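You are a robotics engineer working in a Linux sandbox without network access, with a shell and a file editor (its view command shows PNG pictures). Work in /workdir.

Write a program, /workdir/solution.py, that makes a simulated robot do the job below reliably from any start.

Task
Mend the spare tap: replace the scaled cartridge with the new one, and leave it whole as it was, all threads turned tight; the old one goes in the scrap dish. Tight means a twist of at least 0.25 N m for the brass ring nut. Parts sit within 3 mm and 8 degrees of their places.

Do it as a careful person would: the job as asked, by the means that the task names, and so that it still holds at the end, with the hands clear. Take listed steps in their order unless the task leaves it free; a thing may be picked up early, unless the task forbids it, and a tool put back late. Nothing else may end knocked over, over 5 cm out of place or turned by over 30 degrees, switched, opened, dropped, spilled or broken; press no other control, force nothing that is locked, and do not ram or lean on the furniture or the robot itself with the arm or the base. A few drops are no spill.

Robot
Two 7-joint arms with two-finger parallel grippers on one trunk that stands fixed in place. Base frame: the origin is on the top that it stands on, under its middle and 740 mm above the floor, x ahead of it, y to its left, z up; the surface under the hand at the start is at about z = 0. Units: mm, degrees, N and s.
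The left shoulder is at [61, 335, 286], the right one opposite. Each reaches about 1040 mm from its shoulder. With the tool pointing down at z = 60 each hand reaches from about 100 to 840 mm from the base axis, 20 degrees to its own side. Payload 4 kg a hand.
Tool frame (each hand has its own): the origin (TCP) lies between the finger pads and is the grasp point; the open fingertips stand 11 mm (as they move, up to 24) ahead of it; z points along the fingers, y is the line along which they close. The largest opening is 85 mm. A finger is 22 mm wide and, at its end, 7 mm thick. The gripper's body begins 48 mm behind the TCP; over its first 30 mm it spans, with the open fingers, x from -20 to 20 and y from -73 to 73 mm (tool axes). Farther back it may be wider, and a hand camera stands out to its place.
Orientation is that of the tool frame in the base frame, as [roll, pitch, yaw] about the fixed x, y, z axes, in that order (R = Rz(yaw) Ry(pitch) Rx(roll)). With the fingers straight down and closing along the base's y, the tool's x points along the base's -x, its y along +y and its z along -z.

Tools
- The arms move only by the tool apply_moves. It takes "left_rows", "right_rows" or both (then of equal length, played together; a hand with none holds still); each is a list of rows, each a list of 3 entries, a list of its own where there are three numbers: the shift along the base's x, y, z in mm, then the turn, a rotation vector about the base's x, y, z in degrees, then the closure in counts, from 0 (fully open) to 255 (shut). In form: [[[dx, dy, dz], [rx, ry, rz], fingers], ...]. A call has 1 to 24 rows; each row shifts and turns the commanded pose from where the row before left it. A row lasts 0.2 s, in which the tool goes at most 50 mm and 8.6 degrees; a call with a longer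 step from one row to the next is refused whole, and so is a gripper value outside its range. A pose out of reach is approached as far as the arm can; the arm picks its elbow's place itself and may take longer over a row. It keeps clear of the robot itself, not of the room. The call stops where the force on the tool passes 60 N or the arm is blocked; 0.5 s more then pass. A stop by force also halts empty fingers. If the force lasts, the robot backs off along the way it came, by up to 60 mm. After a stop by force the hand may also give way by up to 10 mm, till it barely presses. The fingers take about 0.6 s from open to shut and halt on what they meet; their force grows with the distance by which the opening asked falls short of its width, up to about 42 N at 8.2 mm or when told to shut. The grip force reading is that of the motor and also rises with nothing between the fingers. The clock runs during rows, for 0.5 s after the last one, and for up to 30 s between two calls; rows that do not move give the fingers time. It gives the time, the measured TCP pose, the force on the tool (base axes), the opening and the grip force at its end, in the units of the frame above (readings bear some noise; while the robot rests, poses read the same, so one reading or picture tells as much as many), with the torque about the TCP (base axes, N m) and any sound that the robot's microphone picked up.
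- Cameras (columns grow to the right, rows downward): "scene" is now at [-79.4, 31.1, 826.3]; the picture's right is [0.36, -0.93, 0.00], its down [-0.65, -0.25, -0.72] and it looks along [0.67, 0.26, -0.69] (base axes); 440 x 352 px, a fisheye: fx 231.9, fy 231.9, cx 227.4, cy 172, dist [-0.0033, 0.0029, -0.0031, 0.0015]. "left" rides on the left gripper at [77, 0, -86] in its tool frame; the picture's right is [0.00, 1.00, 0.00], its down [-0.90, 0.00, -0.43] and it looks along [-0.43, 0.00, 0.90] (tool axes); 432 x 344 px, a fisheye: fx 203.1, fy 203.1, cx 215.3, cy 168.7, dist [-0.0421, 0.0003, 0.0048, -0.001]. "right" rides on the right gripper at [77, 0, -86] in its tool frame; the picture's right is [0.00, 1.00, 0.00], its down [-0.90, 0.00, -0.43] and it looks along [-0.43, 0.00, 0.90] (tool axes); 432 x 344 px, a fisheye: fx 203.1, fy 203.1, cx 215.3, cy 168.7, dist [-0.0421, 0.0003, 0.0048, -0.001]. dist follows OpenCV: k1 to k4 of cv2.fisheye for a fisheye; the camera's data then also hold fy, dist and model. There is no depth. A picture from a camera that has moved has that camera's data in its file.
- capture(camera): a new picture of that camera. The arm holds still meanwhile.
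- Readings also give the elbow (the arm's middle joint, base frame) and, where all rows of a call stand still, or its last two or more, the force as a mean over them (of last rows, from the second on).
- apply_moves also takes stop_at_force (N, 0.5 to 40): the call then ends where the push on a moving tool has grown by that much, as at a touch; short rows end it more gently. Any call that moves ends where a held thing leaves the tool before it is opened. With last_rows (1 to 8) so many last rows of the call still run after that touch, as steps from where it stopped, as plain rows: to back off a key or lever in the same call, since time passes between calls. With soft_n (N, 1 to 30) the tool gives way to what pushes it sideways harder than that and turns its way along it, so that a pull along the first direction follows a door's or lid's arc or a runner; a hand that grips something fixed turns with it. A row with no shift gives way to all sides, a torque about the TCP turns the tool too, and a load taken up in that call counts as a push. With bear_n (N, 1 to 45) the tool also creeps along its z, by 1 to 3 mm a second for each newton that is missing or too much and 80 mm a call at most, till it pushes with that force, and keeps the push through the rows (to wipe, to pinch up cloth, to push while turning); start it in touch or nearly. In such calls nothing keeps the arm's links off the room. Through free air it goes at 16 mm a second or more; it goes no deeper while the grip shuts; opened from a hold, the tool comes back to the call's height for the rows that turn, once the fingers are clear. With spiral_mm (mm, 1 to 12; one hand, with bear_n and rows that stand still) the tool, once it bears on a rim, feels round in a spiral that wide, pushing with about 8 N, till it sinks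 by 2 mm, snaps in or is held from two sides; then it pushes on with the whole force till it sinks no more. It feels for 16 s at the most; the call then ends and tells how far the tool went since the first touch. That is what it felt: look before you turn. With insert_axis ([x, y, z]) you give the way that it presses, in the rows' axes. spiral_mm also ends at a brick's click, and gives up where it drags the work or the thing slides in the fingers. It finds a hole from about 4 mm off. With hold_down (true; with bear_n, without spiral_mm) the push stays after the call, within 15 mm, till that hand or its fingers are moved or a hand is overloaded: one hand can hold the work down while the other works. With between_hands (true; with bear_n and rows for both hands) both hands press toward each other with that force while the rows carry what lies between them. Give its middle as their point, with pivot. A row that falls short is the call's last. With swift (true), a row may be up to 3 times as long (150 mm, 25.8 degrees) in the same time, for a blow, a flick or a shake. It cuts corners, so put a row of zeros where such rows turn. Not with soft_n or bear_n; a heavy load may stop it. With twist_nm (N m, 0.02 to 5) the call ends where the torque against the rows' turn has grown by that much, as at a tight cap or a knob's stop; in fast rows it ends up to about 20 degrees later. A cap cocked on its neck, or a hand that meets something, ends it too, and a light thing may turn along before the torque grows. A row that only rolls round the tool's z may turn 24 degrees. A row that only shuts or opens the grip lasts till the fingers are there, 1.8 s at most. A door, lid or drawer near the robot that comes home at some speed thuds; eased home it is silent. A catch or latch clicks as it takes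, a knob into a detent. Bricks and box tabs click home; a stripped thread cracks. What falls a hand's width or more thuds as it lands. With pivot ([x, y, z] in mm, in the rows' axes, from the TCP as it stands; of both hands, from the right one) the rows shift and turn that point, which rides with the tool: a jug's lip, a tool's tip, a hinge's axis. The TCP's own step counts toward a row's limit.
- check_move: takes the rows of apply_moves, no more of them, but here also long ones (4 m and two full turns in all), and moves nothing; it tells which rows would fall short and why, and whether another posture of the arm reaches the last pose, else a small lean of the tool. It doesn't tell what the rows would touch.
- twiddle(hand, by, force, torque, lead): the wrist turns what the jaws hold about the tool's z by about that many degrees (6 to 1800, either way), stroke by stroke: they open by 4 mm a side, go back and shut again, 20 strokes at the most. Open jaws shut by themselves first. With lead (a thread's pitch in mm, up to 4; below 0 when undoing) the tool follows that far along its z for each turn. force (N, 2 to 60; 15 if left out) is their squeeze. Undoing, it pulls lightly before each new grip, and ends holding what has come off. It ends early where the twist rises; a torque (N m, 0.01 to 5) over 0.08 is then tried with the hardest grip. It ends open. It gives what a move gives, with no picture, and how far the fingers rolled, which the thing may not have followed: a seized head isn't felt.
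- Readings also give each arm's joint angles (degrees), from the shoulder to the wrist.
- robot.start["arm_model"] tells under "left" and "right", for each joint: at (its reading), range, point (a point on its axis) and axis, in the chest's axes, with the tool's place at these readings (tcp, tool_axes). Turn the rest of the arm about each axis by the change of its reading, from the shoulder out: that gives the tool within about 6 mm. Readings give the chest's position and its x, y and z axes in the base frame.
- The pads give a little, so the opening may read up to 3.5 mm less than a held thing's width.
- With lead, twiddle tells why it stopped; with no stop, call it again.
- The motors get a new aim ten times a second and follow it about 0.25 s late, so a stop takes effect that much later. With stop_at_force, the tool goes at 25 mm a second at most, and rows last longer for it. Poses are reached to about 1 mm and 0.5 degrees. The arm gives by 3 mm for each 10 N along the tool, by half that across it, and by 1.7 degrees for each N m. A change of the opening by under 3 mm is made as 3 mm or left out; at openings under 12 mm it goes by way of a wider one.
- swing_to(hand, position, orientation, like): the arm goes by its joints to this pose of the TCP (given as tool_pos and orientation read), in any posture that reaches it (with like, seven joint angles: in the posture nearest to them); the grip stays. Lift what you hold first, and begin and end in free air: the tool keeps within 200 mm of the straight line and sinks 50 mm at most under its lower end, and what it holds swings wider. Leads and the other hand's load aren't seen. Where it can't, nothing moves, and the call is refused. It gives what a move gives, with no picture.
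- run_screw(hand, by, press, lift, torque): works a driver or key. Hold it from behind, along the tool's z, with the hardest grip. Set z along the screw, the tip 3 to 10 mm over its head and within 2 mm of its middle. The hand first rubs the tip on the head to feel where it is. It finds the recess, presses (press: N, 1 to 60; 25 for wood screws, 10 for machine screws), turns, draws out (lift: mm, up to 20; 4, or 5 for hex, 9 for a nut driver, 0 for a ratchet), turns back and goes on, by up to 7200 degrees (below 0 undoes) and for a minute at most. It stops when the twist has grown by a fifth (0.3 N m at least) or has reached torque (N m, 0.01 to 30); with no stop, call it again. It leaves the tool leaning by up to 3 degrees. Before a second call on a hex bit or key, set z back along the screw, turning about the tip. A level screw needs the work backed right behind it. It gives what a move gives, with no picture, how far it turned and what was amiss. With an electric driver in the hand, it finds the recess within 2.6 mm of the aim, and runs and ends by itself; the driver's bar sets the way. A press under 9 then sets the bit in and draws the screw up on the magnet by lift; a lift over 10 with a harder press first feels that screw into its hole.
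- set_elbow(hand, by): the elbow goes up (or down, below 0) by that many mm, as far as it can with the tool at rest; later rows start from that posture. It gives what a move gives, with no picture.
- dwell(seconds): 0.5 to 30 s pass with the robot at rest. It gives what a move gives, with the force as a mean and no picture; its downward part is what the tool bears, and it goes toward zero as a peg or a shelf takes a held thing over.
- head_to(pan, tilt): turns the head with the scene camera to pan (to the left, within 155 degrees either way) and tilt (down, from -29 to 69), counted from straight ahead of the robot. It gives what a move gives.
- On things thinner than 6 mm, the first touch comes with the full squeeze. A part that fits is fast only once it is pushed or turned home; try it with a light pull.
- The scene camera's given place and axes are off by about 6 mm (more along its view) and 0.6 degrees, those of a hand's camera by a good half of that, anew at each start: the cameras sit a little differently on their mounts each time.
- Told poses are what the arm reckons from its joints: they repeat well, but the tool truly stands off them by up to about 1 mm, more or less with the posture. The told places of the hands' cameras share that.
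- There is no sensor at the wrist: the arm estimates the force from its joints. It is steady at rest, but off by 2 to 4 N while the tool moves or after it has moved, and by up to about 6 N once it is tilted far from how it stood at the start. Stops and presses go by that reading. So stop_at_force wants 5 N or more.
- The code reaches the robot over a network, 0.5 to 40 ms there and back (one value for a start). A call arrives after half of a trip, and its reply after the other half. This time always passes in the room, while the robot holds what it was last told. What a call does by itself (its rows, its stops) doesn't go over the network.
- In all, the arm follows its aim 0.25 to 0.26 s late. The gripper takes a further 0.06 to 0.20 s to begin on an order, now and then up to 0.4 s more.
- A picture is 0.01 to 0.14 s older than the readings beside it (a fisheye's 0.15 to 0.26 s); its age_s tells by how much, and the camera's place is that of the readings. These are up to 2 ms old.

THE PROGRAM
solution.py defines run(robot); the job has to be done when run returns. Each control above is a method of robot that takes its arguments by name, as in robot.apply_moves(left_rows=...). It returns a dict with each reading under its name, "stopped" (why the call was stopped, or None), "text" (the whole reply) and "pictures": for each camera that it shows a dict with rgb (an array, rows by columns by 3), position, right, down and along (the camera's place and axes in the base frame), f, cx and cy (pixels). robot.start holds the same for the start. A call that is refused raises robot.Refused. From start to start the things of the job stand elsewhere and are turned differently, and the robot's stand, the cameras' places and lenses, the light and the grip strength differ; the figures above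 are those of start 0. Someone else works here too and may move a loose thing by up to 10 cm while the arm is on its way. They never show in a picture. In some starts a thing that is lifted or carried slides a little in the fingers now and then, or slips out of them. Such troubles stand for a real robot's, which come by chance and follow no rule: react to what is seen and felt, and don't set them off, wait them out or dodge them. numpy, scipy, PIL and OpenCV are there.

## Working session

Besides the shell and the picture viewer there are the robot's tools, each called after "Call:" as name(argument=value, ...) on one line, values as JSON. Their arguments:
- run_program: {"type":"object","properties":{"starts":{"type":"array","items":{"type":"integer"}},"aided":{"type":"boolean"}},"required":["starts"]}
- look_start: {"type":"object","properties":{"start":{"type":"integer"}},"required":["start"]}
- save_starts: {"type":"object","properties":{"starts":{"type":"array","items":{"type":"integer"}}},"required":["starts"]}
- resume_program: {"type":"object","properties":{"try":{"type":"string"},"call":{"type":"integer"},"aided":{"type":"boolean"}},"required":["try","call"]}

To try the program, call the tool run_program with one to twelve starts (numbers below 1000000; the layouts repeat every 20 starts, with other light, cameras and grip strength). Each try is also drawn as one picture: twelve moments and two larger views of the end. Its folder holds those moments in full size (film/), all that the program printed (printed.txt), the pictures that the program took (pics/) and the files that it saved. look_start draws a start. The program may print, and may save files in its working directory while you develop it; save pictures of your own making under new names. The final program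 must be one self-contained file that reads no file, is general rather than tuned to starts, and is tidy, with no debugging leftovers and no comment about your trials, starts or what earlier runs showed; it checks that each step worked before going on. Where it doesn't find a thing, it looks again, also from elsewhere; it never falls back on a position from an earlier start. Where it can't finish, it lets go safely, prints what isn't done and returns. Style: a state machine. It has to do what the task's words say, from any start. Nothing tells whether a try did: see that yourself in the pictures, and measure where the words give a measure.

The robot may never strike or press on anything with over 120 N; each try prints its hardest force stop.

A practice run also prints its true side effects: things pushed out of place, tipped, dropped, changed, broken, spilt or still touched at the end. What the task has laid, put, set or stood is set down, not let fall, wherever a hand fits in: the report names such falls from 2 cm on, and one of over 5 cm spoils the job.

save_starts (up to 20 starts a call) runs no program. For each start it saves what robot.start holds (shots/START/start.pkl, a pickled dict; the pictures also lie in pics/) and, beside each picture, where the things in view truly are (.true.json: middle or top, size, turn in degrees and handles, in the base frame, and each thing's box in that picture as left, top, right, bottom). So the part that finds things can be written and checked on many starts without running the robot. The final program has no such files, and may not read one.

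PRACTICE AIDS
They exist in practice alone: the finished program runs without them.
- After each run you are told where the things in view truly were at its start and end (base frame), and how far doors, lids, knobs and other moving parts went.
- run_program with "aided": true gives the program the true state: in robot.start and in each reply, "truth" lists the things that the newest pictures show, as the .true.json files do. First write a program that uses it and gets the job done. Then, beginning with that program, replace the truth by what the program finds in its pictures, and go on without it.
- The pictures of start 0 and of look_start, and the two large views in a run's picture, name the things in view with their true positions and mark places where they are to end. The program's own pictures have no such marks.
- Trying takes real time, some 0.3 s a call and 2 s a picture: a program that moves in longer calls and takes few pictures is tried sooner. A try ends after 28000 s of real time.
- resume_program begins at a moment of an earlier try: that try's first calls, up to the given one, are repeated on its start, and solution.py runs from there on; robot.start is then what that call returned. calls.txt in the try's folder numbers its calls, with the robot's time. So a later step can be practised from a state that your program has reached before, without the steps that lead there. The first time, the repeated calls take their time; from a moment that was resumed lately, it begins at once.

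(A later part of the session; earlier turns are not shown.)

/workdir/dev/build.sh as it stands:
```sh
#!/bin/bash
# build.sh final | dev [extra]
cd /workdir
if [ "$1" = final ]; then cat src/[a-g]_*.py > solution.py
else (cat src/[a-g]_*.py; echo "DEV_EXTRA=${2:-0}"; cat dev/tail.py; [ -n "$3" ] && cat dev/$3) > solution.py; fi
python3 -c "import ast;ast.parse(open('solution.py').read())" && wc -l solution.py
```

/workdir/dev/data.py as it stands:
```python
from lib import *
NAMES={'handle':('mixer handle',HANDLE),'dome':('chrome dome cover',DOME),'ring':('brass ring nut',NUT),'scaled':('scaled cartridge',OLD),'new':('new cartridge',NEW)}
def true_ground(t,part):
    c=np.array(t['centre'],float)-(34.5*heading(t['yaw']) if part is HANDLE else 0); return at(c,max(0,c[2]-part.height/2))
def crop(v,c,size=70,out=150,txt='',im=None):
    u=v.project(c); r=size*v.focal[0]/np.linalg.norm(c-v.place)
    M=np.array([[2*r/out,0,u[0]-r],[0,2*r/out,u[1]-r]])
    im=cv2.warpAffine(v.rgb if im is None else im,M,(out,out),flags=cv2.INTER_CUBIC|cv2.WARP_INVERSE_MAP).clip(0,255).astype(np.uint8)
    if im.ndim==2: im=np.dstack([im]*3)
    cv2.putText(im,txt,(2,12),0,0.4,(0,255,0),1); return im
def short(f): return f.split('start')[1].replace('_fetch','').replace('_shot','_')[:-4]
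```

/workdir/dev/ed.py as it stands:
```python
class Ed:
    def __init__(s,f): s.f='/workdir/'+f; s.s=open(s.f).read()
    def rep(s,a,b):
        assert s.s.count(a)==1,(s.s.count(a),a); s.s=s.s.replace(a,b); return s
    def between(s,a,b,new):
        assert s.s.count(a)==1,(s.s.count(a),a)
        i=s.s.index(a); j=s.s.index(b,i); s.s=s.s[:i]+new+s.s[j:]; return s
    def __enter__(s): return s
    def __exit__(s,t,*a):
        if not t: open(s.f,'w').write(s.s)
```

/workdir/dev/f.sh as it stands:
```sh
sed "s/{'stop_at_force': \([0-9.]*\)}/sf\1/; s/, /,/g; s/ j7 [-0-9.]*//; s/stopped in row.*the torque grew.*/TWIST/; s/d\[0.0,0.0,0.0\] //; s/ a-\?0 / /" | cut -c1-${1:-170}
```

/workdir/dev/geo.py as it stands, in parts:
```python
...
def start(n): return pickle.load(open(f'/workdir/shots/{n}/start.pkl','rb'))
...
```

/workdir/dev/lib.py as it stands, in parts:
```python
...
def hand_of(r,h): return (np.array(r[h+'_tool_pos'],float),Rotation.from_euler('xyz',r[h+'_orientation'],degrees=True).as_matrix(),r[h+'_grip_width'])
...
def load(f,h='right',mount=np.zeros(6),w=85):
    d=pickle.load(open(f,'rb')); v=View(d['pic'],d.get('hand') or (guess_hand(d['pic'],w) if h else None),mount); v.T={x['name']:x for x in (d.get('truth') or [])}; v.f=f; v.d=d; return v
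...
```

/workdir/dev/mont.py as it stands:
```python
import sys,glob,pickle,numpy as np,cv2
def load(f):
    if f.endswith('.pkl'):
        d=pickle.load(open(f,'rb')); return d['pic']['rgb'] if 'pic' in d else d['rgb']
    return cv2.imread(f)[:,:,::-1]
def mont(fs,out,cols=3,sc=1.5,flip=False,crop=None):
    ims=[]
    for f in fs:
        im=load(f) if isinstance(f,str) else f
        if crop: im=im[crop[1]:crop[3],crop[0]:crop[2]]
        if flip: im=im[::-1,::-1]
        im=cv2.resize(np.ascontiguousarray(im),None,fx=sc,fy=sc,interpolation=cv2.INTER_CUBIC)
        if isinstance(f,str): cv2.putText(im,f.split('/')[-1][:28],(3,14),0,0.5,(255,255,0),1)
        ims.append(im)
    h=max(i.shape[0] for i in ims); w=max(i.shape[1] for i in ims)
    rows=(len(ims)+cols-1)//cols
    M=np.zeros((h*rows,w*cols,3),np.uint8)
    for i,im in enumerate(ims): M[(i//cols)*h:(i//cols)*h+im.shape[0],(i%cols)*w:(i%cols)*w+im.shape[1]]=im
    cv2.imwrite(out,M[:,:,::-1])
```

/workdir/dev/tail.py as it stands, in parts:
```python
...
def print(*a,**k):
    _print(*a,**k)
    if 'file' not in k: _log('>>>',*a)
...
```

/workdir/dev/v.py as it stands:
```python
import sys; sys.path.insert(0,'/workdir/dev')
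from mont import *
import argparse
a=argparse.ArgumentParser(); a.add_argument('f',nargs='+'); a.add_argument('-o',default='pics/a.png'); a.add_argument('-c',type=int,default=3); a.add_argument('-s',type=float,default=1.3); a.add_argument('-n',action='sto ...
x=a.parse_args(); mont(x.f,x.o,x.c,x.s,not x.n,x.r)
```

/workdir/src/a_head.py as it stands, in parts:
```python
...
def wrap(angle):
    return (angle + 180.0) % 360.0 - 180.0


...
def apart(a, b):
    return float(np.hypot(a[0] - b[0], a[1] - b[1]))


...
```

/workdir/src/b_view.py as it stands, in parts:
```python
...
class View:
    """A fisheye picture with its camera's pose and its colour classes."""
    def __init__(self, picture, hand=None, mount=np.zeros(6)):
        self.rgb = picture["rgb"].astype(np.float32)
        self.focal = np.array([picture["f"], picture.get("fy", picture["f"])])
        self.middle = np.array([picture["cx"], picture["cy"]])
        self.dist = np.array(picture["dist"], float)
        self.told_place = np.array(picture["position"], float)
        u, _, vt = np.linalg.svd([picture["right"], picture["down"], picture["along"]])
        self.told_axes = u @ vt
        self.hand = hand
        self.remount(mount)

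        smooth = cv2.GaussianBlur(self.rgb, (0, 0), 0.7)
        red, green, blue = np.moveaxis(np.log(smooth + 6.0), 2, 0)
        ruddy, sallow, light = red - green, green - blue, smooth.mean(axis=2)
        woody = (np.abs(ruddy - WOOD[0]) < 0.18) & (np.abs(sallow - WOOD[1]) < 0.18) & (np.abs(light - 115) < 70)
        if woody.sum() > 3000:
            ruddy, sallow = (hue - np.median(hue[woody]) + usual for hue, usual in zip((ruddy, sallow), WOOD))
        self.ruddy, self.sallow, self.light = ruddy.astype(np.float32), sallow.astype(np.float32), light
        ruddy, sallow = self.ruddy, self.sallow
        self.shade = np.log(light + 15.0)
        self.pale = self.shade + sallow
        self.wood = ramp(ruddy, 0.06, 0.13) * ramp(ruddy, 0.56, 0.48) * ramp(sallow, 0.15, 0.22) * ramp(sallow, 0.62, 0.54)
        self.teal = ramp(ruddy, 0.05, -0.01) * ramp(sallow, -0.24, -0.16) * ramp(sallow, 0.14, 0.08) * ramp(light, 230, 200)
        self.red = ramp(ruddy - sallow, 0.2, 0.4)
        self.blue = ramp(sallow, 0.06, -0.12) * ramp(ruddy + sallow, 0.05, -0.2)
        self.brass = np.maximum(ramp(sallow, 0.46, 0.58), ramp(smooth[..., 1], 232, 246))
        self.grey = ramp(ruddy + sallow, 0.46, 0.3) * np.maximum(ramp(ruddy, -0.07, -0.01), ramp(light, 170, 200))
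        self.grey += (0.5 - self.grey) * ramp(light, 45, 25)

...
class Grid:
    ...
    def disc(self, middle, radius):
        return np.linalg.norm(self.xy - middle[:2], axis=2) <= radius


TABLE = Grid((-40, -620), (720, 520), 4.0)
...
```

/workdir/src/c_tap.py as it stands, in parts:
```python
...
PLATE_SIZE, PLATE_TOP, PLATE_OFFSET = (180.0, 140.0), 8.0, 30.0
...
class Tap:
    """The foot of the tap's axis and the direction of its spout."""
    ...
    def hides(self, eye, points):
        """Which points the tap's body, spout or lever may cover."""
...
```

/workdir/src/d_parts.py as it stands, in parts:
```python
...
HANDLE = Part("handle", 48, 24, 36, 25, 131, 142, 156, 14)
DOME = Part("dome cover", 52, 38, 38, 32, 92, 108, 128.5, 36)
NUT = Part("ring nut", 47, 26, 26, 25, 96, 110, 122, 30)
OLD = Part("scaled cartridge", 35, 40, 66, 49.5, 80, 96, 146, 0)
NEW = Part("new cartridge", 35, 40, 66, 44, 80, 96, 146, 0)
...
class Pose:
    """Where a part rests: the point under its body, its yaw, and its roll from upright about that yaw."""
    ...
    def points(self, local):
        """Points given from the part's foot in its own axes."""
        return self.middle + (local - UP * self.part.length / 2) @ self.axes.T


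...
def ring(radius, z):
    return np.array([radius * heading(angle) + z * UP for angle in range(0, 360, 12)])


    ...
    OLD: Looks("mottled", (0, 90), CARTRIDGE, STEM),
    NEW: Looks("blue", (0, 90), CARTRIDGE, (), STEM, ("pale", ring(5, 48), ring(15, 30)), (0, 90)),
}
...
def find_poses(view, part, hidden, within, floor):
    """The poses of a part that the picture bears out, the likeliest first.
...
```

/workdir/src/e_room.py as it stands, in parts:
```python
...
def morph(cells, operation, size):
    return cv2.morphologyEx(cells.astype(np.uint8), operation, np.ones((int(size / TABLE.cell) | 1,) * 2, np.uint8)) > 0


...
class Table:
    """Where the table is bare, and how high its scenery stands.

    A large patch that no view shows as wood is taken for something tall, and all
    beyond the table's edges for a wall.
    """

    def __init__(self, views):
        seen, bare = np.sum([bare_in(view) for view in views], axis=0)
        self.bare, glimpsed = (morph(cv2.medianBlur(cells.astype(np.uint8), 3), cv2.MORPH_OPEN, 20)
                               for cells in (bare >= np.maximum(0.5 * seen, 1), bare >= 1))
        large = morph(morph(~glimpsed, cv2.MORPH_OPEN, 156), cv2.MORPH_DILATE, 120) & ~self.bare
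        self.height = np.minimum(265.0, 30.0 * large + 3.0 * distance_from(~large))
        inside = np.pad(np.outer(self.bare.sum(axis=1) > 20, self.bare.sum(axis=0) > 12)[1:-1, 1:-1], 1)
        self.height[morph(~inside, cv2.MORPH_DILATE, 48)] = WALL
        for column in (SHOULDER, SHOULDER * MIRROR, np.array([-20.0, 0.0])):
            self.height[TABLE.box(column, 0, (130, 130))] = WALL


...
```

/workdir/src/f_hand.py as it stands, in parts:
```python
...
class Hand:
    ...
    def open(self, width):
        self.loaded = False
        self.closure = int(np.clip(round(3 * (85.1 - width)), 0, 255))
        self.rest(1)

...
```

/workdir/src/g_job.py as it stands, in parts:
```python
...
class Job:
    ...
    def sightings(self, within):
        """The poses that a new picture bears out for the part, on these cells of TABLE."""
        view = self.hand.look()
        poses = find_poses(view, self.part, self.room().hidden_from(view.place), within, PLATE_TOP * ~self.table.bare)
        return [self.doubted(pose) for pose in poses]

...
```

```bash
cd /workdir && grep -n -m1 "fetch:new" runs/023_start11/log.txt; grep -A14 -m1 "search:new" runs/023_start11/log.txt | bash dev/f.sh 200 | head -8;  grep -B3 -A22 -m1 "fetch:new" runs/023_start11/log.txt | bash dev/f.sh 220; rm -f pics/a.png; python3 dev/v.py $(ls runs/023_start11/v*search* | head -1) $(ls runs/023_start11/v*fetch_new* | head -5) -c 3 -s 1.2
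```

```text
147:148 241 fetch:new d[0.0, 0.0, 0.0] a0 g60  p [331.8, -276.1, 214.9] F [-0.6, 0.7, -2.3] Tz 0.0 w 65.2 j7 3.3  
14 24 search:new g0  p [251.1,65.5,214.9] F [0.0,0.2,-0.9] Tz -0.18 w 85.2  
15 26 search:new d[0.0,0.0,115.1] g0  p [250.7,65.4,330.5] F [-0.6,0.5,-1.2] Tz -0.05 w 85.2  
   TRUE new cartridge [481.0,168.0,17.0] yaw 62.0 tilt 90
   FOUND new cartridge [([459.8,173.5,8.0],-125,90,0.64),([464.2,176.0,8.0],0,0,0.54),([283.3,70.3,8.0],0,0,0.38)] 0.2s
17 27 take_off:handle g39  p [250.8,65.4,330.3] F [-0.8,0.6,-1.3] Tz -0.05 w 72.4  
18 29 take_off:handle d[0.7,-1.5,-115.3] a-42 g39  p [251.3,63.4,215.1] F [-0.9,-0.5,-0.9] Tz 0.06 w 72.0  
   TRUE handle [271.0,34.0,149.0] yaw -57.0 tilt 0
   TAP moved 0.15 [251.5,64.0] [-0.4,0.7]
144 237 scrap:scaled d[0.0,0.0,-12.7] g255 sf6.0 p [332.2,-275.4,54.2] F [-0.6,0.1,-0.2] Tz 0.0 w 34.4 STOP 
145 238 scrap:scaled g104  p [332.2,-275.4,54.1] F [-0.6,0.2,-1.0] Tz 0.0 w 50.4  
146 240 scrap:scaled d[0.0,0.0,160.9] g104  p [331.7,-276.6,215.2] F [-0.9,0.7,-2.9] Tz -0.04 w 50.4  
148 241 fetch:new g60  p [331.8,-276.1,214.9] F [-0.6,0.7,-2.3] Tz 0.0 w 65.2  
149 244 fetch:new d[128.0,449.6,0.1] a-47 g60  p [460.4,174.3,214.7] F [-0.8,1.8,-1.2] Tz 0.0 w 65.2  
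   TRUE new cartridge [481.0,168.0,17.0] yaw 62.0 tilt 90
   FOUND new cartridge [([467.9,178.2,8.0],144,90,0.61),([471.0,173.4,8.0],0,0,0.46)] 0.1s
152 245 fetch:new g60  p [460.5,174.0,214.9] F [-0.8,1.8,-1.0] Tz 0.0 w 65.2  
153 248 fetch:new d[7.4,4.2,0.1] a89 g60  p [467.6,179.0,215.0] F [-1.1,0.0,0.0] Tz 0.11 w 65.2  
   TRUE new cartridge [481.0,168.0,17.0] yaw 62.0 tilt 90
   FOUND new cartridge [([472.1,174.8,8.0],-132,90,0.58),([463.2,169.1,8.0],0,0,0.38)] 0.1s
156 249 fetch:new g60  p [467.6,179.0,215.0] F [-1.2,0.1,0.1] Tz 0.1 w 65.2  
157 252 fetch:new d[4.5,-4.2,0.0] a84 g60  p [472.2,175.9,215.0] F [-1.3,-0.1,-1.5] Tz -0.01 w 65.2  
   TRUE new cartridge [481.0,168.0,17.0] yaw 62.0 tilt 90
   FOUND new cartridge [([467.9,180.7,8.0],150,90,0.64),([468.1,178.1,8.0],0,0,0.45)] 0.1s
160 254 fetch:new g60  p [472.2,175.9,215.0] F [-1.1,0.0,-1.7] Tz 0.0 w 65.2  
161 257 fetch:new d[-4.3,4.8,0.0] a-77 g60  p [468.0,179.8,214.4] F [-1.1,0.9,-1.8] Tz 0.01 w 65.2  
   TRUE new cartridge [481.0,168.0,17.0] yaw 62.0 tilt 90
   FOUND new cartridge [([472.0,173.6,8.0],-137,90,0.58),([470.5,180.5,8.0],0,0,0.42)] 0.1s
164 258 fetch:new g60  p [468.0,179.8,214.6] F [-1.1,0.9,-1.9] Tz 0.01 w 65.2  
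165 260 fetch:new d[4.0,-6.2,0.4] a73 g60  p [472.5,173.3,214.8] F [-0.7,-0.2,-1.1] Tz 0.08 w 65.2  
   TRUE new cartridge [481.0,168.0,17.0] yaw 62.0 tilt 90
   FOUND new cartridge [([468.0,180.9,8.0],149,90,0.64),([467.5,177.5,8.0],0,0,0.45)] 0.1s
>>> fetch (new cartridge): the fingers cannot get round it
167 262 recover:new g12  p [472.4,173.4,214.9] F [-0.8,-0.3,-1.1] Tz 0.07 w 81.2  
169 263 fetch:new g60  p [472.4,173.4,214.8] F [-0.8,-0.3,-1.1] Tz 0.08 w 65.2  
```

View /workdir/pics/a.png

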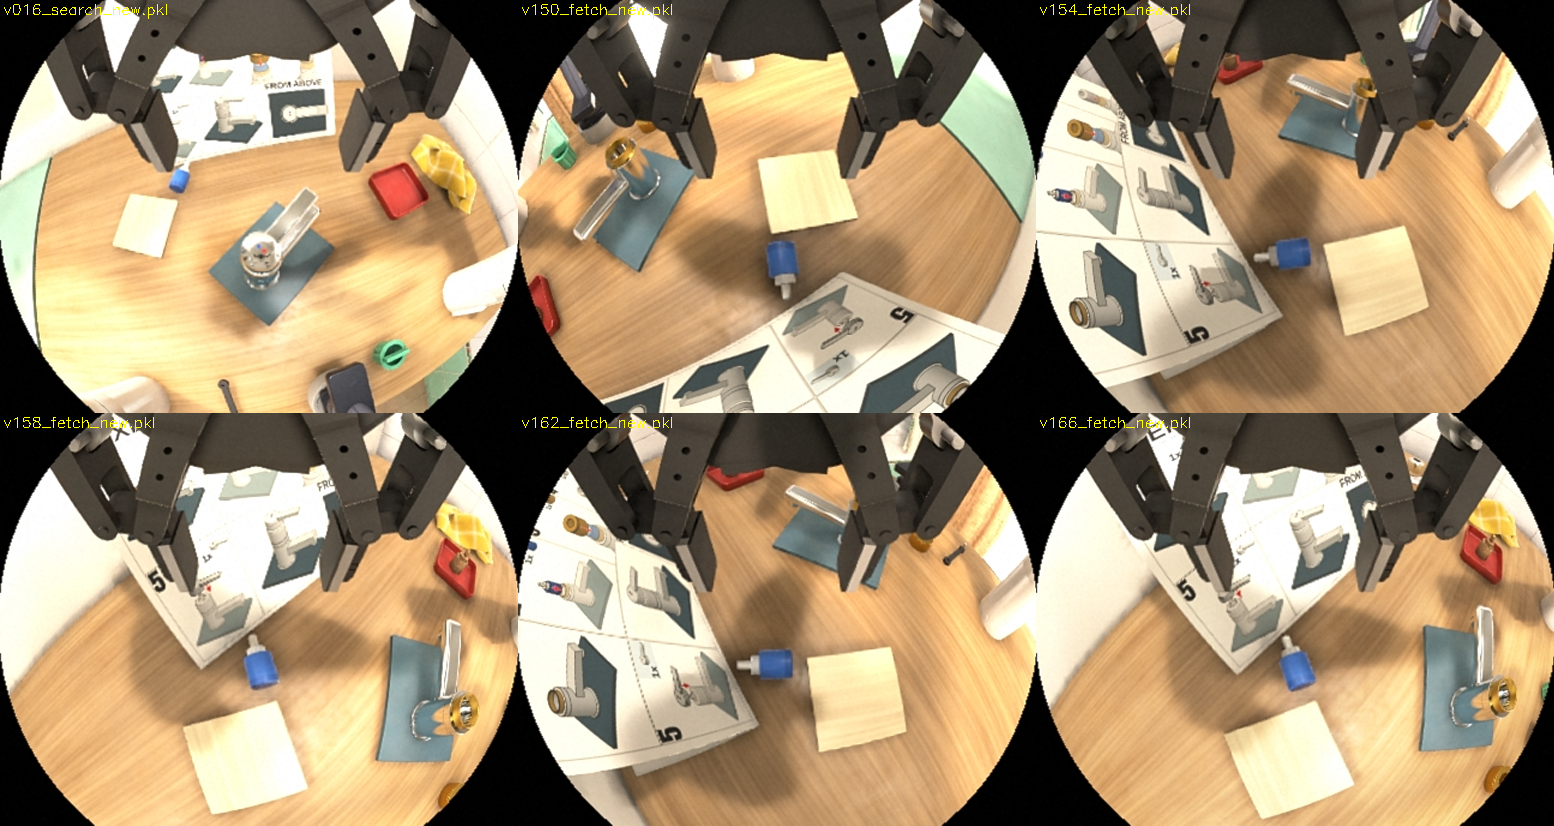

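```bash
cd /workdir && cat > dev/t16.py <<'E'
from data import *
ims=[]
fs=sys.argv[2:]
for f in fs:
    d=pickle.load(open(f,'rb')); v=load(f,mount=d['mount']); name,part=NAMES[f.split('_')[-1][:-4]]; t=v.T.get(name)
    if not t: continue
    c=np.array(t['centre'],float)
    ims+=[crop(v,c,60,140,short(f))]+[crop(v,c,60,140,l,im=np.float32(eval(l,dict(vars(v),mottled=v.mottled,np=np,ramp=ramp))*255)) for l in sys.argv[1].split(';')]
mont(ims,'pics/a.png',12 if 12%(1+len(sys.argv[1].split(';')))==0 else 10,1)
E
rm -f pics/a.png; python3 dev/t16.py 'grey;blue;ramp(np.abs(ruddy+sallow-0.12),0.35,0.2)' $(ls runs/023_start11/v*fetch_new* | head -3) $(for s in 0 18 4; do ls runs/023_start$s/v*fetch_new* | head -2; done) $(ls runs/022_start8/v*_new* | sed -n '1~3p' | head -6) $(for s in 8 13 27; do ls runs/020_start$s/v*fetch_new* | head -2; done)
```

```text
(no output)
```

View /workdir/pics/a.png

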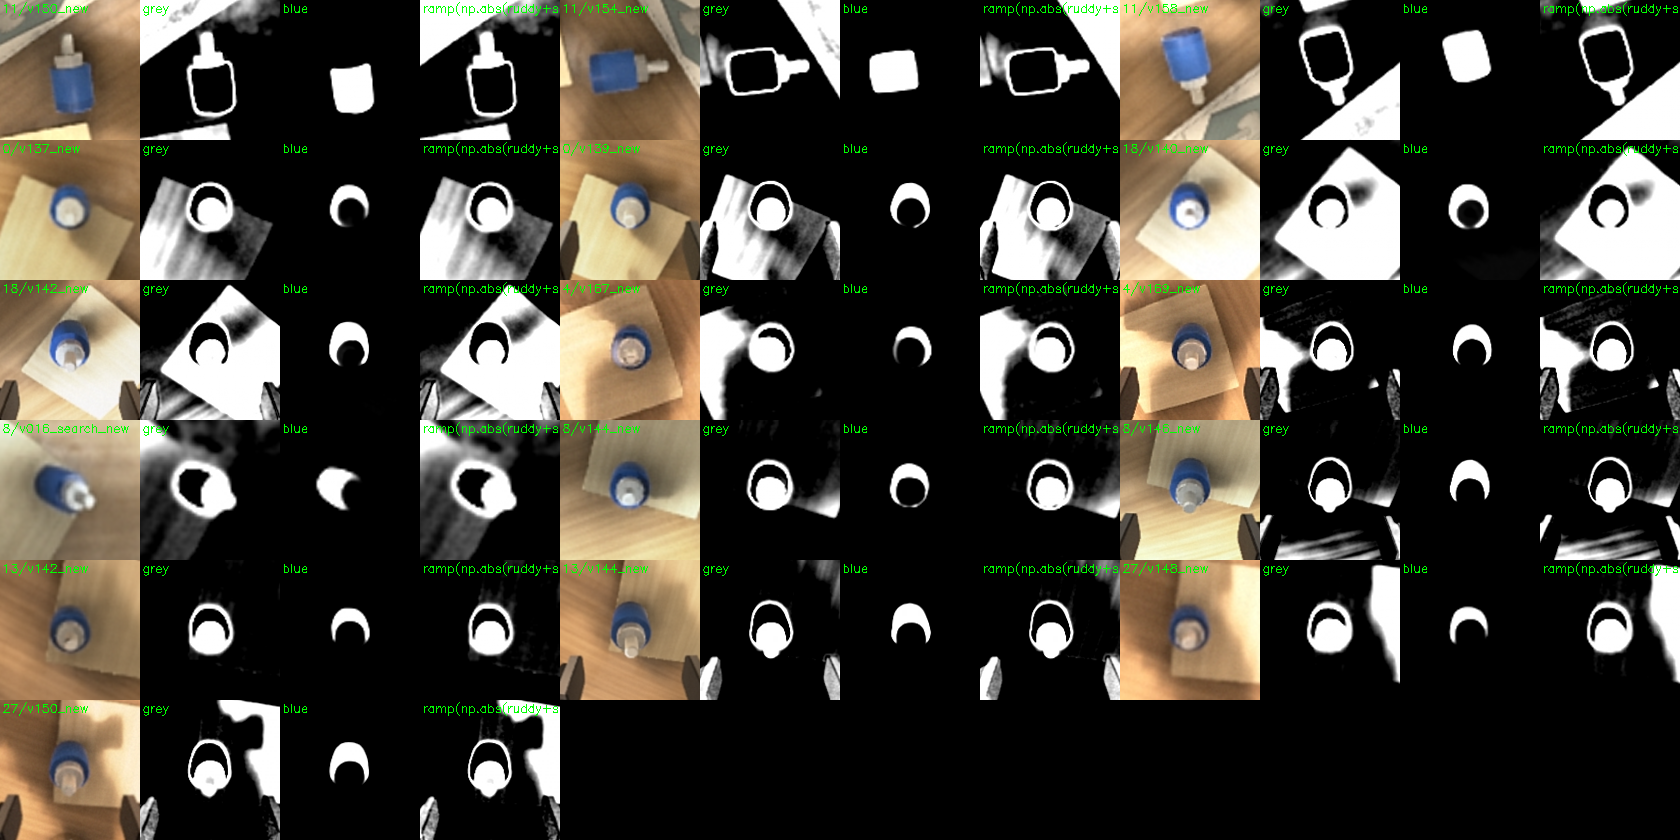

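```bash
cd /workdir && python3 - <<'E'
import sys; sys.path.insert(0,'dev')
from ed import Ed
with Ed('src/d_parts.py') as e:
    e.rep('("pale", ring(5, 48), ring(15, 30))','("grey", np.vstack([ring(7, 46), ring(2, 57)])[::2], ring(15, 30))')
with Ed('src/b_view.py') as e:
    e.rep("        self.pale = self.shade + sallow\n","")
with Ed('src/e_room.py') as e:
    e.rep("        large = morph(","        self.floor = PLATE_TOP * (morph(morph(~self.bare, cv2.MORPH_OPEN, 64), cv2.MORPH_DILATE, 24) & ~self.bare)\n        large = morph(")
    e.rep('"""Where the table is bare, and how high its scenery stands.\n\n    A large patch that no view shows as wood is taken for something tall, and all\n    beyond the table\'s edges for a wall.','"""Where the table is bare, where a part would rest on a board, and how high the scenery stands.\n\n    A large patch that no view shows as wood is taken for something tall, and all\n    beyond the table\'s edges for a wall.')
with Ed('src/g_job.py') as e:
    e.rep("PLATE_TOP * ~self.table.bare","self.table.floor")
E
cat > dev/t11.py <<'E'
from data import *
_T={}
def table_of(r):
    if r not in _T:
        s=int(r.split('start')[1])
        st=pickle.load(open(r+'/start.pkl','rb')) if os.path.exists(r+'/start.pkl') else start(s) if s<20 else None
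        V=[View(st['pictures']['scene'])]+[View(st['pictures'][h],hand_of(st,h)) for h in('left','right')] if st else []
        _T[r]=Table(V+[load(f) for f in sorted(glob.glob(r+'/v*survey*.pkl'))+sorted(glob.glob(r+'/v*calib*.pkl'))[-5:]])
    return _T[r]
def context(v,d,key):
    hidden=np.zeros(TABLE.xy.shape[:2],bool); P=TABLE.points(20)
    if d['tap']: hidden|=Tap(*d['tap']).hides(v.place,P)
    return hidden
def find_part(*a):
    Q=find_poses(*a); 
    if Q: Q[0].next=next((q.score for q in Q if q.roll!=Q[0].roll or apart(q.ground,Q[0].ground)>15),0)
    return Q[0] if Q else None
def true_pose(t,part,floor=None):
    roll=0 if t['tilt']<40 else 180 if t['tilt']>140 else 90
    p=Pose(part,np.zeros(3),t['yaw'],roll)
    p.ground=np.array(t['centre'])-p.points(np.array([34.5*(part is HANDLE),0,part.height/2]))
    p.ground[2]=0 if p.ground[2]<4 or part is HANDLE else p.ground[2]
    return p
def cases():
    for r in sorted(glob.glob('runs/020_start*'))+['runs/017_start1']+sorted(glob.glob('runs/02[2-9]_start*'))+sorted(glob.glob('runs/0[3-9]?_start*')):
        for f in sorted(glob.glob(r+'/v*fetch*.pkl')+glob.glob(r+'/v*shot*.pkl')):
            if FILTER and not any(k in f for k in FILTER): continue
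            d=pickle.load(open(f,'rb'))
            if d['load']: continue
            key=f.split('_')[-1][:-4]; name,part=NAMES[key]; t={x['name']:x for x in d['truth'] or []}.get(name)
            if r>'runs/023':
                if not t: continue
                p=true_pose(t,part)
            elif 'where' in d:
                w=d['where'][part.name]
                if isinstance(w,str): continue
                p=Pose(part,np.array(w[0]),w[1],w[2])
                if t:
                    if part is HANDLE: p.yaw=t['yaw']
                    p.ground[:2]+=(t['centre']-p.points(np.array([34.5*(part is HANDLE),0,part.height/2])))[:2]
            elif t: p=Pose(part,true_ground(t,part),t['yaw'],0)
            else: continue
            yield f,d,p,bool(t)
FILTER=[]
if __name__=='__main__':
    res=[]; FILTER=sys.argv[1:]
    for f,d,p,sure in cases():
        v=load(f,mount=d['mount']); t0=time.time(); r=os.path.dirname(f)
        q=find_part(v,p.part,context(v,d,0),TABLE.disc(p.ground,130),table_of(r).floor if r>'runs/02' else np.full(TABLE.xy.shape[:2],p.ground[2]))
        e=q and (q.ground-p.ground)[:2]@np.array([v.hand[1][:2,0],v.hand[1][:2,1]]).T
        res.append((f,p,q,e,v.hand[0][2],time.time()-t0,sure))
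    for part in (HANDLE,DOME,NUT,OLD,NEW):
      for roll in (0,90,180,270):
        for lo,hi in ((250,500),(150,250),(55,150),(0,55)):
            R=[r for r in res if r[1].part is part and r[1].roll==roll and lo<=r[4]<hi]
            if not R: continue
            ok=[r for r in R if r[2] and r[2].roll==roll and np.linalg.norm(r[3])<10]
            E=np.array([r[3] for r in ok]).reshape(-1,2); Y=np.array([wrap(r[2].yaw-r[1].yaw) for r in ok]) if part is HANDLE or roll==90 else np.zeros(1)
            print(part.name[:6],roll,'z',lo,f'{len(ok)}/{len(R)}',*((E.mean(0).round(1),np.abs(E).max(0).round(1),'yaw',np.abs(Y).max().round(),'dz',max(abs(r[2].ground[2]-r[1].ground[2]) for r in ok).round(),'sc',round(min(r[2].score for r in ok),2),round(np.median([r[2].score for r in ok]),2),'lead',round(min(r[2].score-r[2].next for r in ok),2)) if ok else ()),[(r[0][5:8]+':'+short(r[0]).split('_')[0],r[2] and (int(r[2].roll),int(np.linalg.norm(r[3])),round(r[2].score,2))) for r in R if not any(r is o for o in ok)][:4])
E
time python3 dev/t11.py _new.pkl
```

```text
new ca 0 z 150 23/23 [-1.   0.4] [3.3 1.8] yaw 0.0 dz 0.0 sc 0.39 0.56 lead 0.18 []
new ca 0 z 55 21/22 [-1.1  0.4] [3.6 1.8] yaw 0.0 dz 0.0 sc 0.6 0.66 lead 0.27 [('020:0/v164', (0, 28, 0.7))]
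new ca 0 z 0 21/21 [0.5 0.3] [2.7 1.5] yaw 0.0 dz 0.0 sc 0.63 0.67 lead 0.23 []
new ca 90 z 150 45/45 [ 0.3 -0.4] [4.2 1.5] yaw 4.0 dz 0.0 sc 0.77 0.82 lead 0.25 []
real	0m17.119s
user	0m17.062s
sys	0m0.155s
```

```bash
cd /workdir && grep -h -A2 "search:new d" runs/023_start*/log.txt | grep FOUND | cut -c1-150; bash dev/build.sh dev 0
```

```text
   FOUND new cartridge [([413.1, 259.0, 8.0], 0, 0, 0.61), ([406.3, 255.8, 8.0], -140, 90, 0.5), ([261.9, 41.6, 8.0], 0, 0, 0.4)] 0.2s
   FOUND new cartridge [([459.8, 173.5, 8.0], -125, 90, 0.64), ([464.2, 176.0, 8.0], 0, 0, 0.54), ([283.3, 70.3, 8.0], 0, 0, 0.38)] 0.2s
   FOUND new cartridge [([324.8, 255.2, 8.0], 0, 0, 0.63), ([319.6, 252.4, 8.0], -131, 90, 0.47), ([273.1, 116.1, 8.0], 11, 90, 0.42)] 0.2s
   FOUND new cartridge [([403.9, 277.7, 8.0], 0, 0, 0.67), ([397.1, 275.1, 8.0], -135, 90, 0.54), ([269.6, 82.7, 8.0], 0, 0, 0.39)] 0.2s
1441 solution.py
```

Call:
run_program(starts=[107,109,110,112,114,115,117,119,111,101,106,105], aided=true)

```text
start 107: the program ran to its end; ended at 901 s after 546 calls; force stops 0; side effects: none; picture: runs/024_start107/film.png
truly, at the start (base frame, mm): spare mixer tap middle [188.0, -14.0, 52.0], turned -132.0 degrees; new cartridge middle [308.0, 241.0, 41.0], turned 139.0 degrees; chrome dome cover middle [212.0, 12.0, 111.0], turned -132.0 degrees; mixer handle middle [189.0, -14.0, 149.0], turned -132.0 degrees; scrap dish top [299.0, -288.0, 4.0], turned -67.0 degrees; spare tap leaflet middle [564.0, -93.0, 133.0], turned -82.0 degrees; scrap dish middle [299.0, -288.0, 13.0], turned -67.0 degrees; cartridge board middle [320.0, 197.0, 4.0], turned -75.0 degrees
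truly, at the end (base frame, mm): spare mixer tap middle [202.0, -26.0, 52.0], turned -103.0 degrees; new cartridge middle [209.0, 8.0, 113.0], turned 107.0 degrees; chrome dome cover middle [209.0, 8.0, 111.0], turned -111.0 degrees; mixer handle middle [201.0, -25.0, 149.0], turned -103.0 degrees; scaled cartridge middle [295.0, -288.0, 37.0], turned -147.0 degrees; scrap dish top [299.0, -288.0, 4.0], turned -67.0 degrees; cartridge board middle [320.0, 197.0, 4.0], turned -75.0 degrees; coarse filter middle [-15.0, -155.0, 30.0], turned -96.0 degrees; mill crank middle [-15.0, 125.0, 13.0], turned -178.0 degrees; spare tap leaflet middle [564.0, -93.0, 133.0], turned -82.0 degrees; scrap dish middle [299.0, -288.0, 13.0], turned -67.0 degrees
take_off (ring nut): the part slipped out of the fingers
take_off (ring nut): it does not come free
take_off (ring nut): it does not come free
The tap is mended.
real 1351 calls 546

start 109: the program ran to its end; ended at 251 s after 163 calls; force stops 0; side effects: none; picture: runs/024_start109/film.png
truly, at the start (base frame, mm): spare mixer tap middle [401.0, -9.0, 52.0], turned -61.0 degrees; new cartridge middle [418.0, 194.0, 41.0], turned -103.0 degrees; chrome dome cover middle [384.0, 21.0, 111.0], turned -61.0 degrees; mixer handle middle [401.0, -9.0, 149.0], turned -61.0 degrees; scrap dish top [354.0, -232.0, 4.0], turned -72.0 degrees; scrap dish middle [354.0, -232.0, 13.0], turned -72.0 degrees; cartridge board middle [361.0, 215.0, 4.0], turned -90.0 degrees; spare tap leaflet middle [640.0, -24.0, 133.0], turned -93.0 degrees
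truly, at the end (base frame, mm): spare mixer tap middle [401.0, -9.0, 52.0], turned -61.0 degrees; new cartridge middle [418.0, 194.0, 41.0], turned -103.0 degrees; brass ring nut middle [214.0, 245.0, 13.0], turned 18.0 degrees; chrome dome cover middle [213.0, 113.0, 19.0], turned -104.0 degrees; mixer handle middle [220.0, -74.0, 18.0], turned -119.0 degrees; scaled cartridge middle [385.0, 22.0, 113.0], turned -62.0 degrees; scrap dish top [354.0, -232.0, 4.0], turned -72.0 degrees; coarse filter middle [35.0, -155.0, 30.0], turned -95.0 degrees; scrap dish middle [354.0, -232.0, 13.0], turned -72.0 degrees; mill crank middle [35.0, 125.0, 13.0], turned -178.0 degrees; cartridge board middle [361.0, 215.0, 4.0], turned -90.0 degrees; spare tap leaflet middle [640.0, -24.0, 133.0], turned -93.0 degrees
take_off (scaled cartridge): the part slipped out of the fingers
fetch (scaled cartridge): it is out of reach
fetch (scaled cartridge): it is out of reach
fetch (scaled cartridge): it is out of reach
fetch (scaled cartridge): it is out of reach
fetch (scaled cartridge): it is out of reach
fetch (scaled cartridge): it is out of reach
fetch (scaled cartridge): it is out of reach
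fetch (scaled cartridge): it is out of reach
Not done: the handle is on the table.
Not done: the dome cover is on the table.
Not done: the ring nut is on the table.
Not done: the scaled cartridge is on the table.
Not done: the new cartridge is on the table.
real 394 calls 163

start 110: the program ran to its end; ended at 519 s after 323 calls; force stops 0; side effects: none; picture: runs/024_start110/film.png
truly, at the start (base frame, mm): spare mixer tap middle [288.0, 24.0, 52.0], turned -106.0 degrees; new cartridge middle [405.0, 217.0, 41.0], turned 113.0 degrees; chrome dome cover middle [298.0, 57.0, 111.0], turned -106.0 degrees; mixer handle middle [288.0, 24.0, 149.0], turned -106.0 degrees; scrap dish top [344.0, -238.0, 4.0], turned -86.0 degrees
truly, at the end (base frame, mm): spare mixer tap middle [288.0, 24.0, 52.0], turned -106.0 degrees; new cartridge middle [297.0, 58.0, 113.0], turned 86.0 degrees; chrome dome cover middle [298.0, 58.0, 111.0], turned 153.0 degrees; mixer handle middle [288.0, 24.0, 149.0], turned -106.0 degrees; scaled cartridge middle [343.0, -237.0, 37.0], turned -161.0 degrees; scrap dish top [344.0, -238.0, 4.0], turned -86.0 degrees; cartridge board middle [362.0, 250.0, 4.0], turned -110.0 degrees; spare tap leaflet middle [612.0, 40.0, 133.0], turned -98.0 degrees; coarse filter middle [35.0, -105.0, 30.0], turned -96.0 degrees; mill crank middle [35.0, 175.0, 13.0], turned -178.0 degrees; scrap dish middle [344.0, -238.0, 13.0], turned -86.0 degrees
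The tap is mended.
real 866 calls 323

start 112: the program ran to its end; ended at 472 s after 317 calls; force stops 0; side effects: none; picture: runs/024_start112/film.png
truly, at the start (base frame, mm): spare mixer tap middle [355.0, -12.0, 52.0], turned -46.0 degrees; new cartridge middle [305.0, 198.0, 41.0], turned 48.0 degrees; chrome dome cover middle [330.0, 13.0, 111.0], turned -46.0 degrees; mixer handle middle [354.0, -12.0, 149.0], turned -46.0 degrees; scrap dish top [284.0, -234.0, 4.0], turned -125.0 degrees; cartridge board middle [350.0, 228.0, 4.0], turned -58.0 degrees; spare tap leaflet middle [599.0, -41.0, 133.0], turned -90.0 degrees; scrap dish middle [284.0, -234.0, 13.0], turned -125.0 degrees
truly, at the end (base frame, mm): 
offer (ring nut): the part slipped out of the fingers
stand_up (ring nut): the arm cannot reach its aim
recover (ring nut): the arm cannot reach its aim
park (ring nut): the part slipped out of the fingers
stand_up (ring nut): there is no free place for it
park (ring nut): the part slipped out of the fingers
stand_up (ring nut): there is no free place for it
stand_up (ring nut): there is no free place for it
stand_up (ring nut): there is no free place for it
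Not done: the handle is on the table.
Not done: the dome cover is on the table.
Not done: the ring nut is in the hand.
real 761 calls 317

start 114: the program ran to its end; ended at 497 s after 324 calls; force stops 0; side effects: none; picture: runs/024_start114/film.png
truly, at the start (base frame, mm): spare mixer tap middle [293.0, 24.0, 52.0], turned -40.0 degrees; new cartridge middle [253.0, 250.0, 41.0], turned -112.0 degrees; chrome dome cover middle [267.0, 46.0, 111.0], turned -40.0 degrees; mixer handle middle [293.0, 24.0, 149.0], turned -40.0 degrees; scrap dish top [286.0, -271.0, 4.0], turned -83.0 degrees; spare tap leaflet middle [530.0, -6.0, 133.0], turned -92.0 degrees; cartridge board middle [276.0, 260.0, 4.0], turned -90.0 degrees; scrap dish middle [286.0, -271.0, 13.0], turned -83.0 degrees
truly, at the end (base frame, mm): spare mixer tap middle [293.0, 24.0, 52.0], turned -40.0 degrees; new cartridge middle [266.0, 46.0, 113.0], turned -91.0 degrees; chrome dome cover middle [266.0, 46.0, 111.0], turned -140.0 degrees; mixer handle middle [293.0, 24.0, 149.0], turned -40.0 degrees; scaled cartridge middle [279.0, -272.0, 37.0], turned -165.0 degrees; scrap dish top [286.0, -271.0, 4.0], turned -83.0 degrees; spare tap leaflet middle [530.0, -6.0, 133.0], turned -92.0 degrees; cartridge board middle [276.0, 260.0, 4.0], turned -90.0 degrees
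The tap is mended.
real 827 calls 324

start 115: the program ran to its end; ended at 236 s after 199 calls; force stops 0; side effects: none; picture: runs/024_start115/film.png
truly, at the start (base frame, mm): spare mixer tap middle [213.0, 18.0, 52.0], turned -125.0 degrees; new cartridge middle [253.0, 209.0, 41.0], turned -136.0 degrees; chrome dome cover middle [233.0, 46.0, 111.0], turned -125.0 degrees; mixer handle middle [213.0, 18.0, 149.0], turned -125.0 degrees; scrap dish top [361.0, -231.0, 4.0], turned -108.0 degrees; cartridge board middle [283.0, 259.0, 4.0], turned -68.0 degrees; spare tap leaflet middle [578.0, -27.0, 133.0], turned -95.0 degrees; scrap dish middle [361.0, -231.0, 13.0], turned -108.0 degrees
truly, at the end (base frame, mm): spare mixer tap middle [213.0, 18.0, 52.0], turned -125.0 degrees; new cartridge middle [253.0, 209.0, 41.0], turned -136.0 degrees; brass ring nut middle [393.0, 111.0, 13.0], turned -10.0 degrees; chrome dome cover middle [464.0, -381.0, 19.0], turned -164.0 degrees; mixer handle middle [332.0, -81.0, 18.0], turned -134.0 degrees; scaled cartridge middle [246.0, 55.0, 126.0], turned -116.0 degrees; scrap dish top [361.0, -231.0, 4.0], turned -108.0 degrees; spare tap leaflet middle [578.0, -27.0, 133.0], turned -95.0 degrees; scrap dish middle [361.0, -231.0, 13.0], turned -108.0 degrees; coarse filter middle [-15.0, -105.0, 30.0], turned -96.0 degrees; cartridge board middle [283.0, 259.0, 4.0], turned -68.0 degrees
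take_off (scaled cartridge): the part slipped out of the fingers
fetch (scaled cartridge): it is out of reach
fetch (scaled cartridge): it is out of reach
fetch (scaled cartridge): it is out of reach
fetch (scaled cartridge): it is out of reach
fetch (scaled cartridge): it is out of reach
fetch (scaled cartridge): it is out of reach
fetch (scaled cartridge): it is out of reach
fetch (scaled cartridge): it is out of reach
Not done: the handle is on the table.
Not done: the dome cover is on the table.
Not done: the ring nut is on the table.
Not done: the scaled cartridge is on the table.
Not done: the new cartridge is on the table.
real 398 calls 199

start 117: the program ran to its end; ended at 467 s after 308 calls; force stops 0; side effects: none; picture: runs/024_start117/film.png
truly, at the start (base frame, mm): spare mixer tap middle [391.0, -108.0, 52.0], turned -71.0 degrees; new cartridge middle [356.0, 189.0, 41.0], turned -159.0 degrees; chrome dome cover middle [380.0, -75.0, 111.0], turned -71.0 degrees; mixer handle middle [391.0, -108.0, 149.0], turned -71.0 degrees; scrap dish top [346.0, -324.0, 4.0], turned -86.0 degrees; spare tap leaflet middle [617.0, -119.0, 133.0], turned -95.0 degrees; scrap dish middle [346.0, -324.0, 13.0], turned -86.0 degrees; cartridge board middle [338.0, 133.0, 4.0], turned -71.0 degrees
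truly, at the end (base frame, mm): spare mixer tap middle [390.0, -108.0, 52.0], turned -71.0 degrees; new cartridge middle [379.0, -75.0, 113.0], turned -152.0 degrees; chrome dome cover middle [379.0, -75.0, 111.0], turned -142.0 degrees; mixer handle middle [390.0, -108.0, 149.0], turned -71.0 degrees; scaled cartridge middle [348.0, -324.0, 37.0], turned -177.0 degrees; scrap dish top [346.0, -324.0, 4.0], turned -86.0 degrees; spare tap leaflet middle [617.0, -119.0, 133.0], turned -95.0 degrees; cartridge board middle [338.0, 133.0, 4.0], turned -71.0 degrees; scrap dish middle [346.0, -324.0, 13.0], turned -86.0 degrees
The tap is mended.
real 773 calls 308

start 119: the program ran to its end; ended at 507 s after 324 calls; force stops 0; side effects: none; picture: runs/024_start119/film.png
truly, at the start (base frame, mm): spare mixer tap middle [394.0, -9.0, 52.0], turned -91.0 degrees; new cartridge middle [367.0, 237.0, 41.0], turned -178.0 degrees; chrome dome cover middle [395.0, 26.0, 111.0], turned -91.0 degrees; mixer handle middle [394.0, -8.0, 149.0], turned -91.0 degrees; scrap dish top [356.0, -202.0, 4.0], turned -112.0 degrees; scrap dish middle [356.0, -202.0, 13.0], turned -112.0 degrees; spare tap leaflet middle [616.0, -63.0, 133.0], turned -85.0 degrees; cartridge board middle [400.0, 207.0, 4.0], turned -106.0 degrees; yellow tea towel middle [346.0, -487.0, 20.0], its own corners [[348.0, -471.0, 1.0], [464.0, -550.0, 2.0], [369.0, -459.0, 2.0], [209.0, -499.0, 2.0]], 20% lying open
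truly, at the end (base frame, mm): spare mixer tap middle [394.0, -9.0, 52.0], turned -91.0 degrees; new cartridge middle [395.0, 26.0, 113.0], turned 167.0 degrees; chrome dome cover middle [395.0, 26.0, 111.0], turned -128.0 degrees; mixer handle middle [394.0, -8.0, 149.0], turned -91.0 degrees; scaled cartridge middle [356.0, -203.0, 37.0], turned -148.0 degrees; scrap dish top [356.0, -202.0, 4.0], turned -112.0 degrees; spare tap leaflet middle [616.0, -63.0, 133.0], turned -85.0 degrees; cartridge board middle [400.0, 207.0, 4.0], turned -106.0 degrees; scrap dish middle [356.0, -202.0, 13.0], turned -112.0 degrees
fetch (handle): the part slipped out of the fingers
The tap is mended.
real 870 calls 324

start 111: the program ran to its end; ended at 513 s after 398 calls; force stops 0; side effects: none; picture: runs/024_start111/film.png
truly, at the start (base frame, mm): spare mixer tap middle [271.0, 34.0, 52.0], turned -57.0 degrees; new cartridge middle [481.0, 168.0, 17.0], turned 62.0 degrees; chrome dome cover middle [252.0, 63.0, 111.0], turned -57.0 degrees; mixer handle middle [271.0, 34.0, 149.0], turned -57.0 degrees; scrap dish top [330.0, -275.0, 4.0], turned -84.0 degrees; cartridge board middle [401.0, 263.0, 4.0], turned -114.0 degrees; spare tap leaflet middle [614.0, 16.0, 133.0], turned -91.0 degrees; scrap dish middle [330.0, -275.0, 13.0], turned -84.0 degrees
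truly, at the end (base frame, mm): spare mixer tap middle [271.0, 34.0, 52.0], turned -57.0 degrees; new cartridge middle [481.0, 168.0, 17.0], turned 62.0 degrees; chrome dome cover middle [188.0, 209.0, 19.0], turned -89.0 degrees; mixer handle middle [143.0, -113.0, 18.0], turned -105.0 degrees; scaled cartridge middle [332.0, -276.0, 37.0], turned -168.0 degrees; scrap dish top [330.0, -275.0, 4.0], turned -84.0 degrees; cartridge board middle [401.0, 263.0, 4.0], turned -114.0 degrees; spare tap leaflet middle [614.0, 16.0, 133.0], turned -91.0 degrees
fetch (new cartridge): the fingers cannot get round it
fetch (new cartridge): the fingers cannot get round it
fetch (new cartridge): the fingers cannot get round it
fetch (new cartridge): the fingers cannot get round it
fetch (new cartridge): the fingers cannot get round it
fetch (new cartridge): the fingers cannot get round it
fetch (new cartridge): the fingers cannot get round it
fetch (new cartridge): the fingers cannot get round it
fetch (new cartridge): the fingers cannot get round it
Not done: the handle is on the table.
Not done: the dome cover is on the table.
Not done: the ring nut is on the table.
Not done: the new cartridge is on the table.
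real 738 calls 398

start 101: the program ran to its end; ended at 295 s after 219 calls; force stops 0; side effects: none; picture: runs/024_start101/film.png
truly, at the start (base frame, mm): spare mixer tap middle [279.0, -74.0, 52.0], turned -59.0 degrees; new cartridge middle [307.0, 182.0, 41.0], turned -118.0 degrees; chrome dome cover middle [261.0, -44.0, 111.0], turned -59.0 degrees; mixer handle middle [279.0, -74.0, 149.0], turned -59.0 degrees; scrap dish top [292.0, -314.0, 4.0], turned -117.0 degrees; scrap dish middle [292.0, -314.0, 13.0], turned -117.0 degrees; spare tap leaflet middle [575.0, -144.0, 133.0], turned -94.0 degrees; cartridge board middle [330.0, 160.0, 4.0], turned -64.0 degrees
truly, at the end (base frame, mm): spare mixer tap middle [279.0, -74.0, 52.0], turned -59.0 degrees; new cartridge middle [307.0, 182.0, 41.0], turned -118.0 degrees; brass ring nut middle [262.0, -45.0, 117.0], turned 126.0 degrees; chrome dome cover middle [404.0, 40.0, 19.0], turned -135.0 degrees; mixer handle middle [447.0, -471.0, 18.0], turned 149.0 degrees; scaled cartridge middle [261.0, -45.0, 113.0], turned -59.0 degrees; scrap dish top [292.0, -314.0, 4.0], turned -117.0 degrees; cartridge board middle [330.0, 160.0, 4.0], turned -64.0 degrees; scrap dish middle [292.0, -314.0, 13.0], turned -117.0 degrees; spare tap leaflet middle [575.0, -144.0, 133.0], turned -94.0 degrees; mill crank middle [-15.0, 75.0, 13.0], turned -178.0 degrees; coarse filter middle [-15.0, -205.0, 30.0], turned -95.0 degrees
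take_off (ring nut): the part slipped out of the fingers
take_off (scaled cartridge): the fingers did not close on it
take_off (scaled cartridge): the fingers did not close on it
take_off (scaled cartridge): the fingers did not close on it
take_off (scaled cartridge): the fingers did not close on it
take_off (scaled cartridge): the fingers did not close on it
take_off (scaled cartridge): the fingers did not close on it
take_off (scaled cartridge): the fingers did not close on it
take_off (scaled cartridge): the fingers did not close on it
take_off (scaled cartridge): the fingers did not close on it
Not done: the handle is on the table.
Not done: the dome cover is on the table.
Not done: the ring nut is on the table.
Not done: the scaled cartridge is in the tap.
Not done: the new cartridge is on the table.
real 457 calls 219

start 106: the program ran to its end; ended at 1049 s after 718 calls; force stops 0; side effects: none; picture: runs/024_start106/film.png
truly, at the start (base frame, mm): spare mixer tap middle [393.0, -23.0, 52.0], turned -127.0 degrees; new cartridge middle [463.0, 235.0, 41.0], turned 105.0 degrees; chrome dome cover middle [414.0, 5.0, 111.0], turned -127.0 degrees; mixer handle middle [393.0, -23.0, 149.0], turned -127.0 degrees; scrap dish top [339.0, -325.0, 4.0], turned -117.0 degrees; cartridge board middle [400.0, 215.0, 4.0], turned -121.0 degrees; spare tap leaflet middle [629.0, -50.0, 133.0], turned -92.0 degrees
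truly, at the end (base frame, mm): spare mixer tap middle [393.0, -22.0, 52.0], turned -127.0 degrees; new cartridge middle [414.0, 5.0, 113.0], turned 110.0 degrees; chrome dome cover middle [414.0, 5.0, 111.0], turned 168.0 degrees; mixer handle middle [393.0, -22.0, 149.0], turned -127.0 degrees; scaled cartridge middle [340.0, -327.0, 37.0], turned -179.0 degrees; scrap dish top [339.0, -325.0, 4.0], turned -117.0 degrees; spare tap leaflet middle [629.0, -50.0, 133.0], turned -92.0 degrees; cartridge board middle [400.0, 215.0, 4.0], turned -121.0 degrees
park (ring nut): the part slipped out of the fingers
fetch (ring nut): the part slipped out of the fingers
press (dome cover): the arm cannot reach its aim
press (dome cover): the arm cannot reach its aim
press (dome cover): the arm cannot reach its aim
press (dome cover): the arm cannot reach its aim
press (dome cover): the arm cannot reach its aim
The tap is mended.
real 1525 calls 718

start 105: the program ran to its end; ended at 484 s after 307 calls; force stops 0; side effects: none; picture: runs/024_start105/film.png
truly, at the start (base frame, mm): spare mixer tap middle [430.0, -9.0, 52.0], turned -101.0 degrees; new cartridge middle [328.0, 231.0, 41.0], turned -155.0 degrees; chrome dome cover middle [437.0, 26.0, 111.0], turned -101.0 degrees; mixer handle middle [430.0, -8.0, 149.0], turned -101.0 degrees; scrap dish top [377.0, -261.0, 4.0], turned -115.0 degrees; spare tap leaflet middle [639.0, -31.0, 133.0], turned -91.0 degrees; scrap dish middle [377.0, -261.0, 13.0], turned -115.0 degrees; cartridge board middle [375.0, 193.0, 4.0], turned -102.0 degrees
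truly, at the end (base frame, mm): spare mixer tap middle [430.0, -8.0, 52.0], turned -101.0 degrees; new cartridge middle [436.0, 26.0, 113.0], turned -171.0 degrees; chrome dome cover middle [436.0, 26.0, 111.0], turned -112.0 degrees; mixer handle middle [430.0, -8.0, 149.0], turned -101.0 degrees; scaled cartridge middle [380.0, -260.0, 37.0], turned -167.0 degrees; scrap dish top [377.0, -261.0, 4.0], turned -115.0 degrees; spare tap leaflet middle [639.0, -31.0, 133.0], turned -91.0 degrees; cartridge board middle [375.0, 194.0, 4.0], turned -102.0 degrees; scrap dish middle [377.0, -261.0, 13.0], turned -115.0 degrees
The tap is mended.
real 836 calls 307
```

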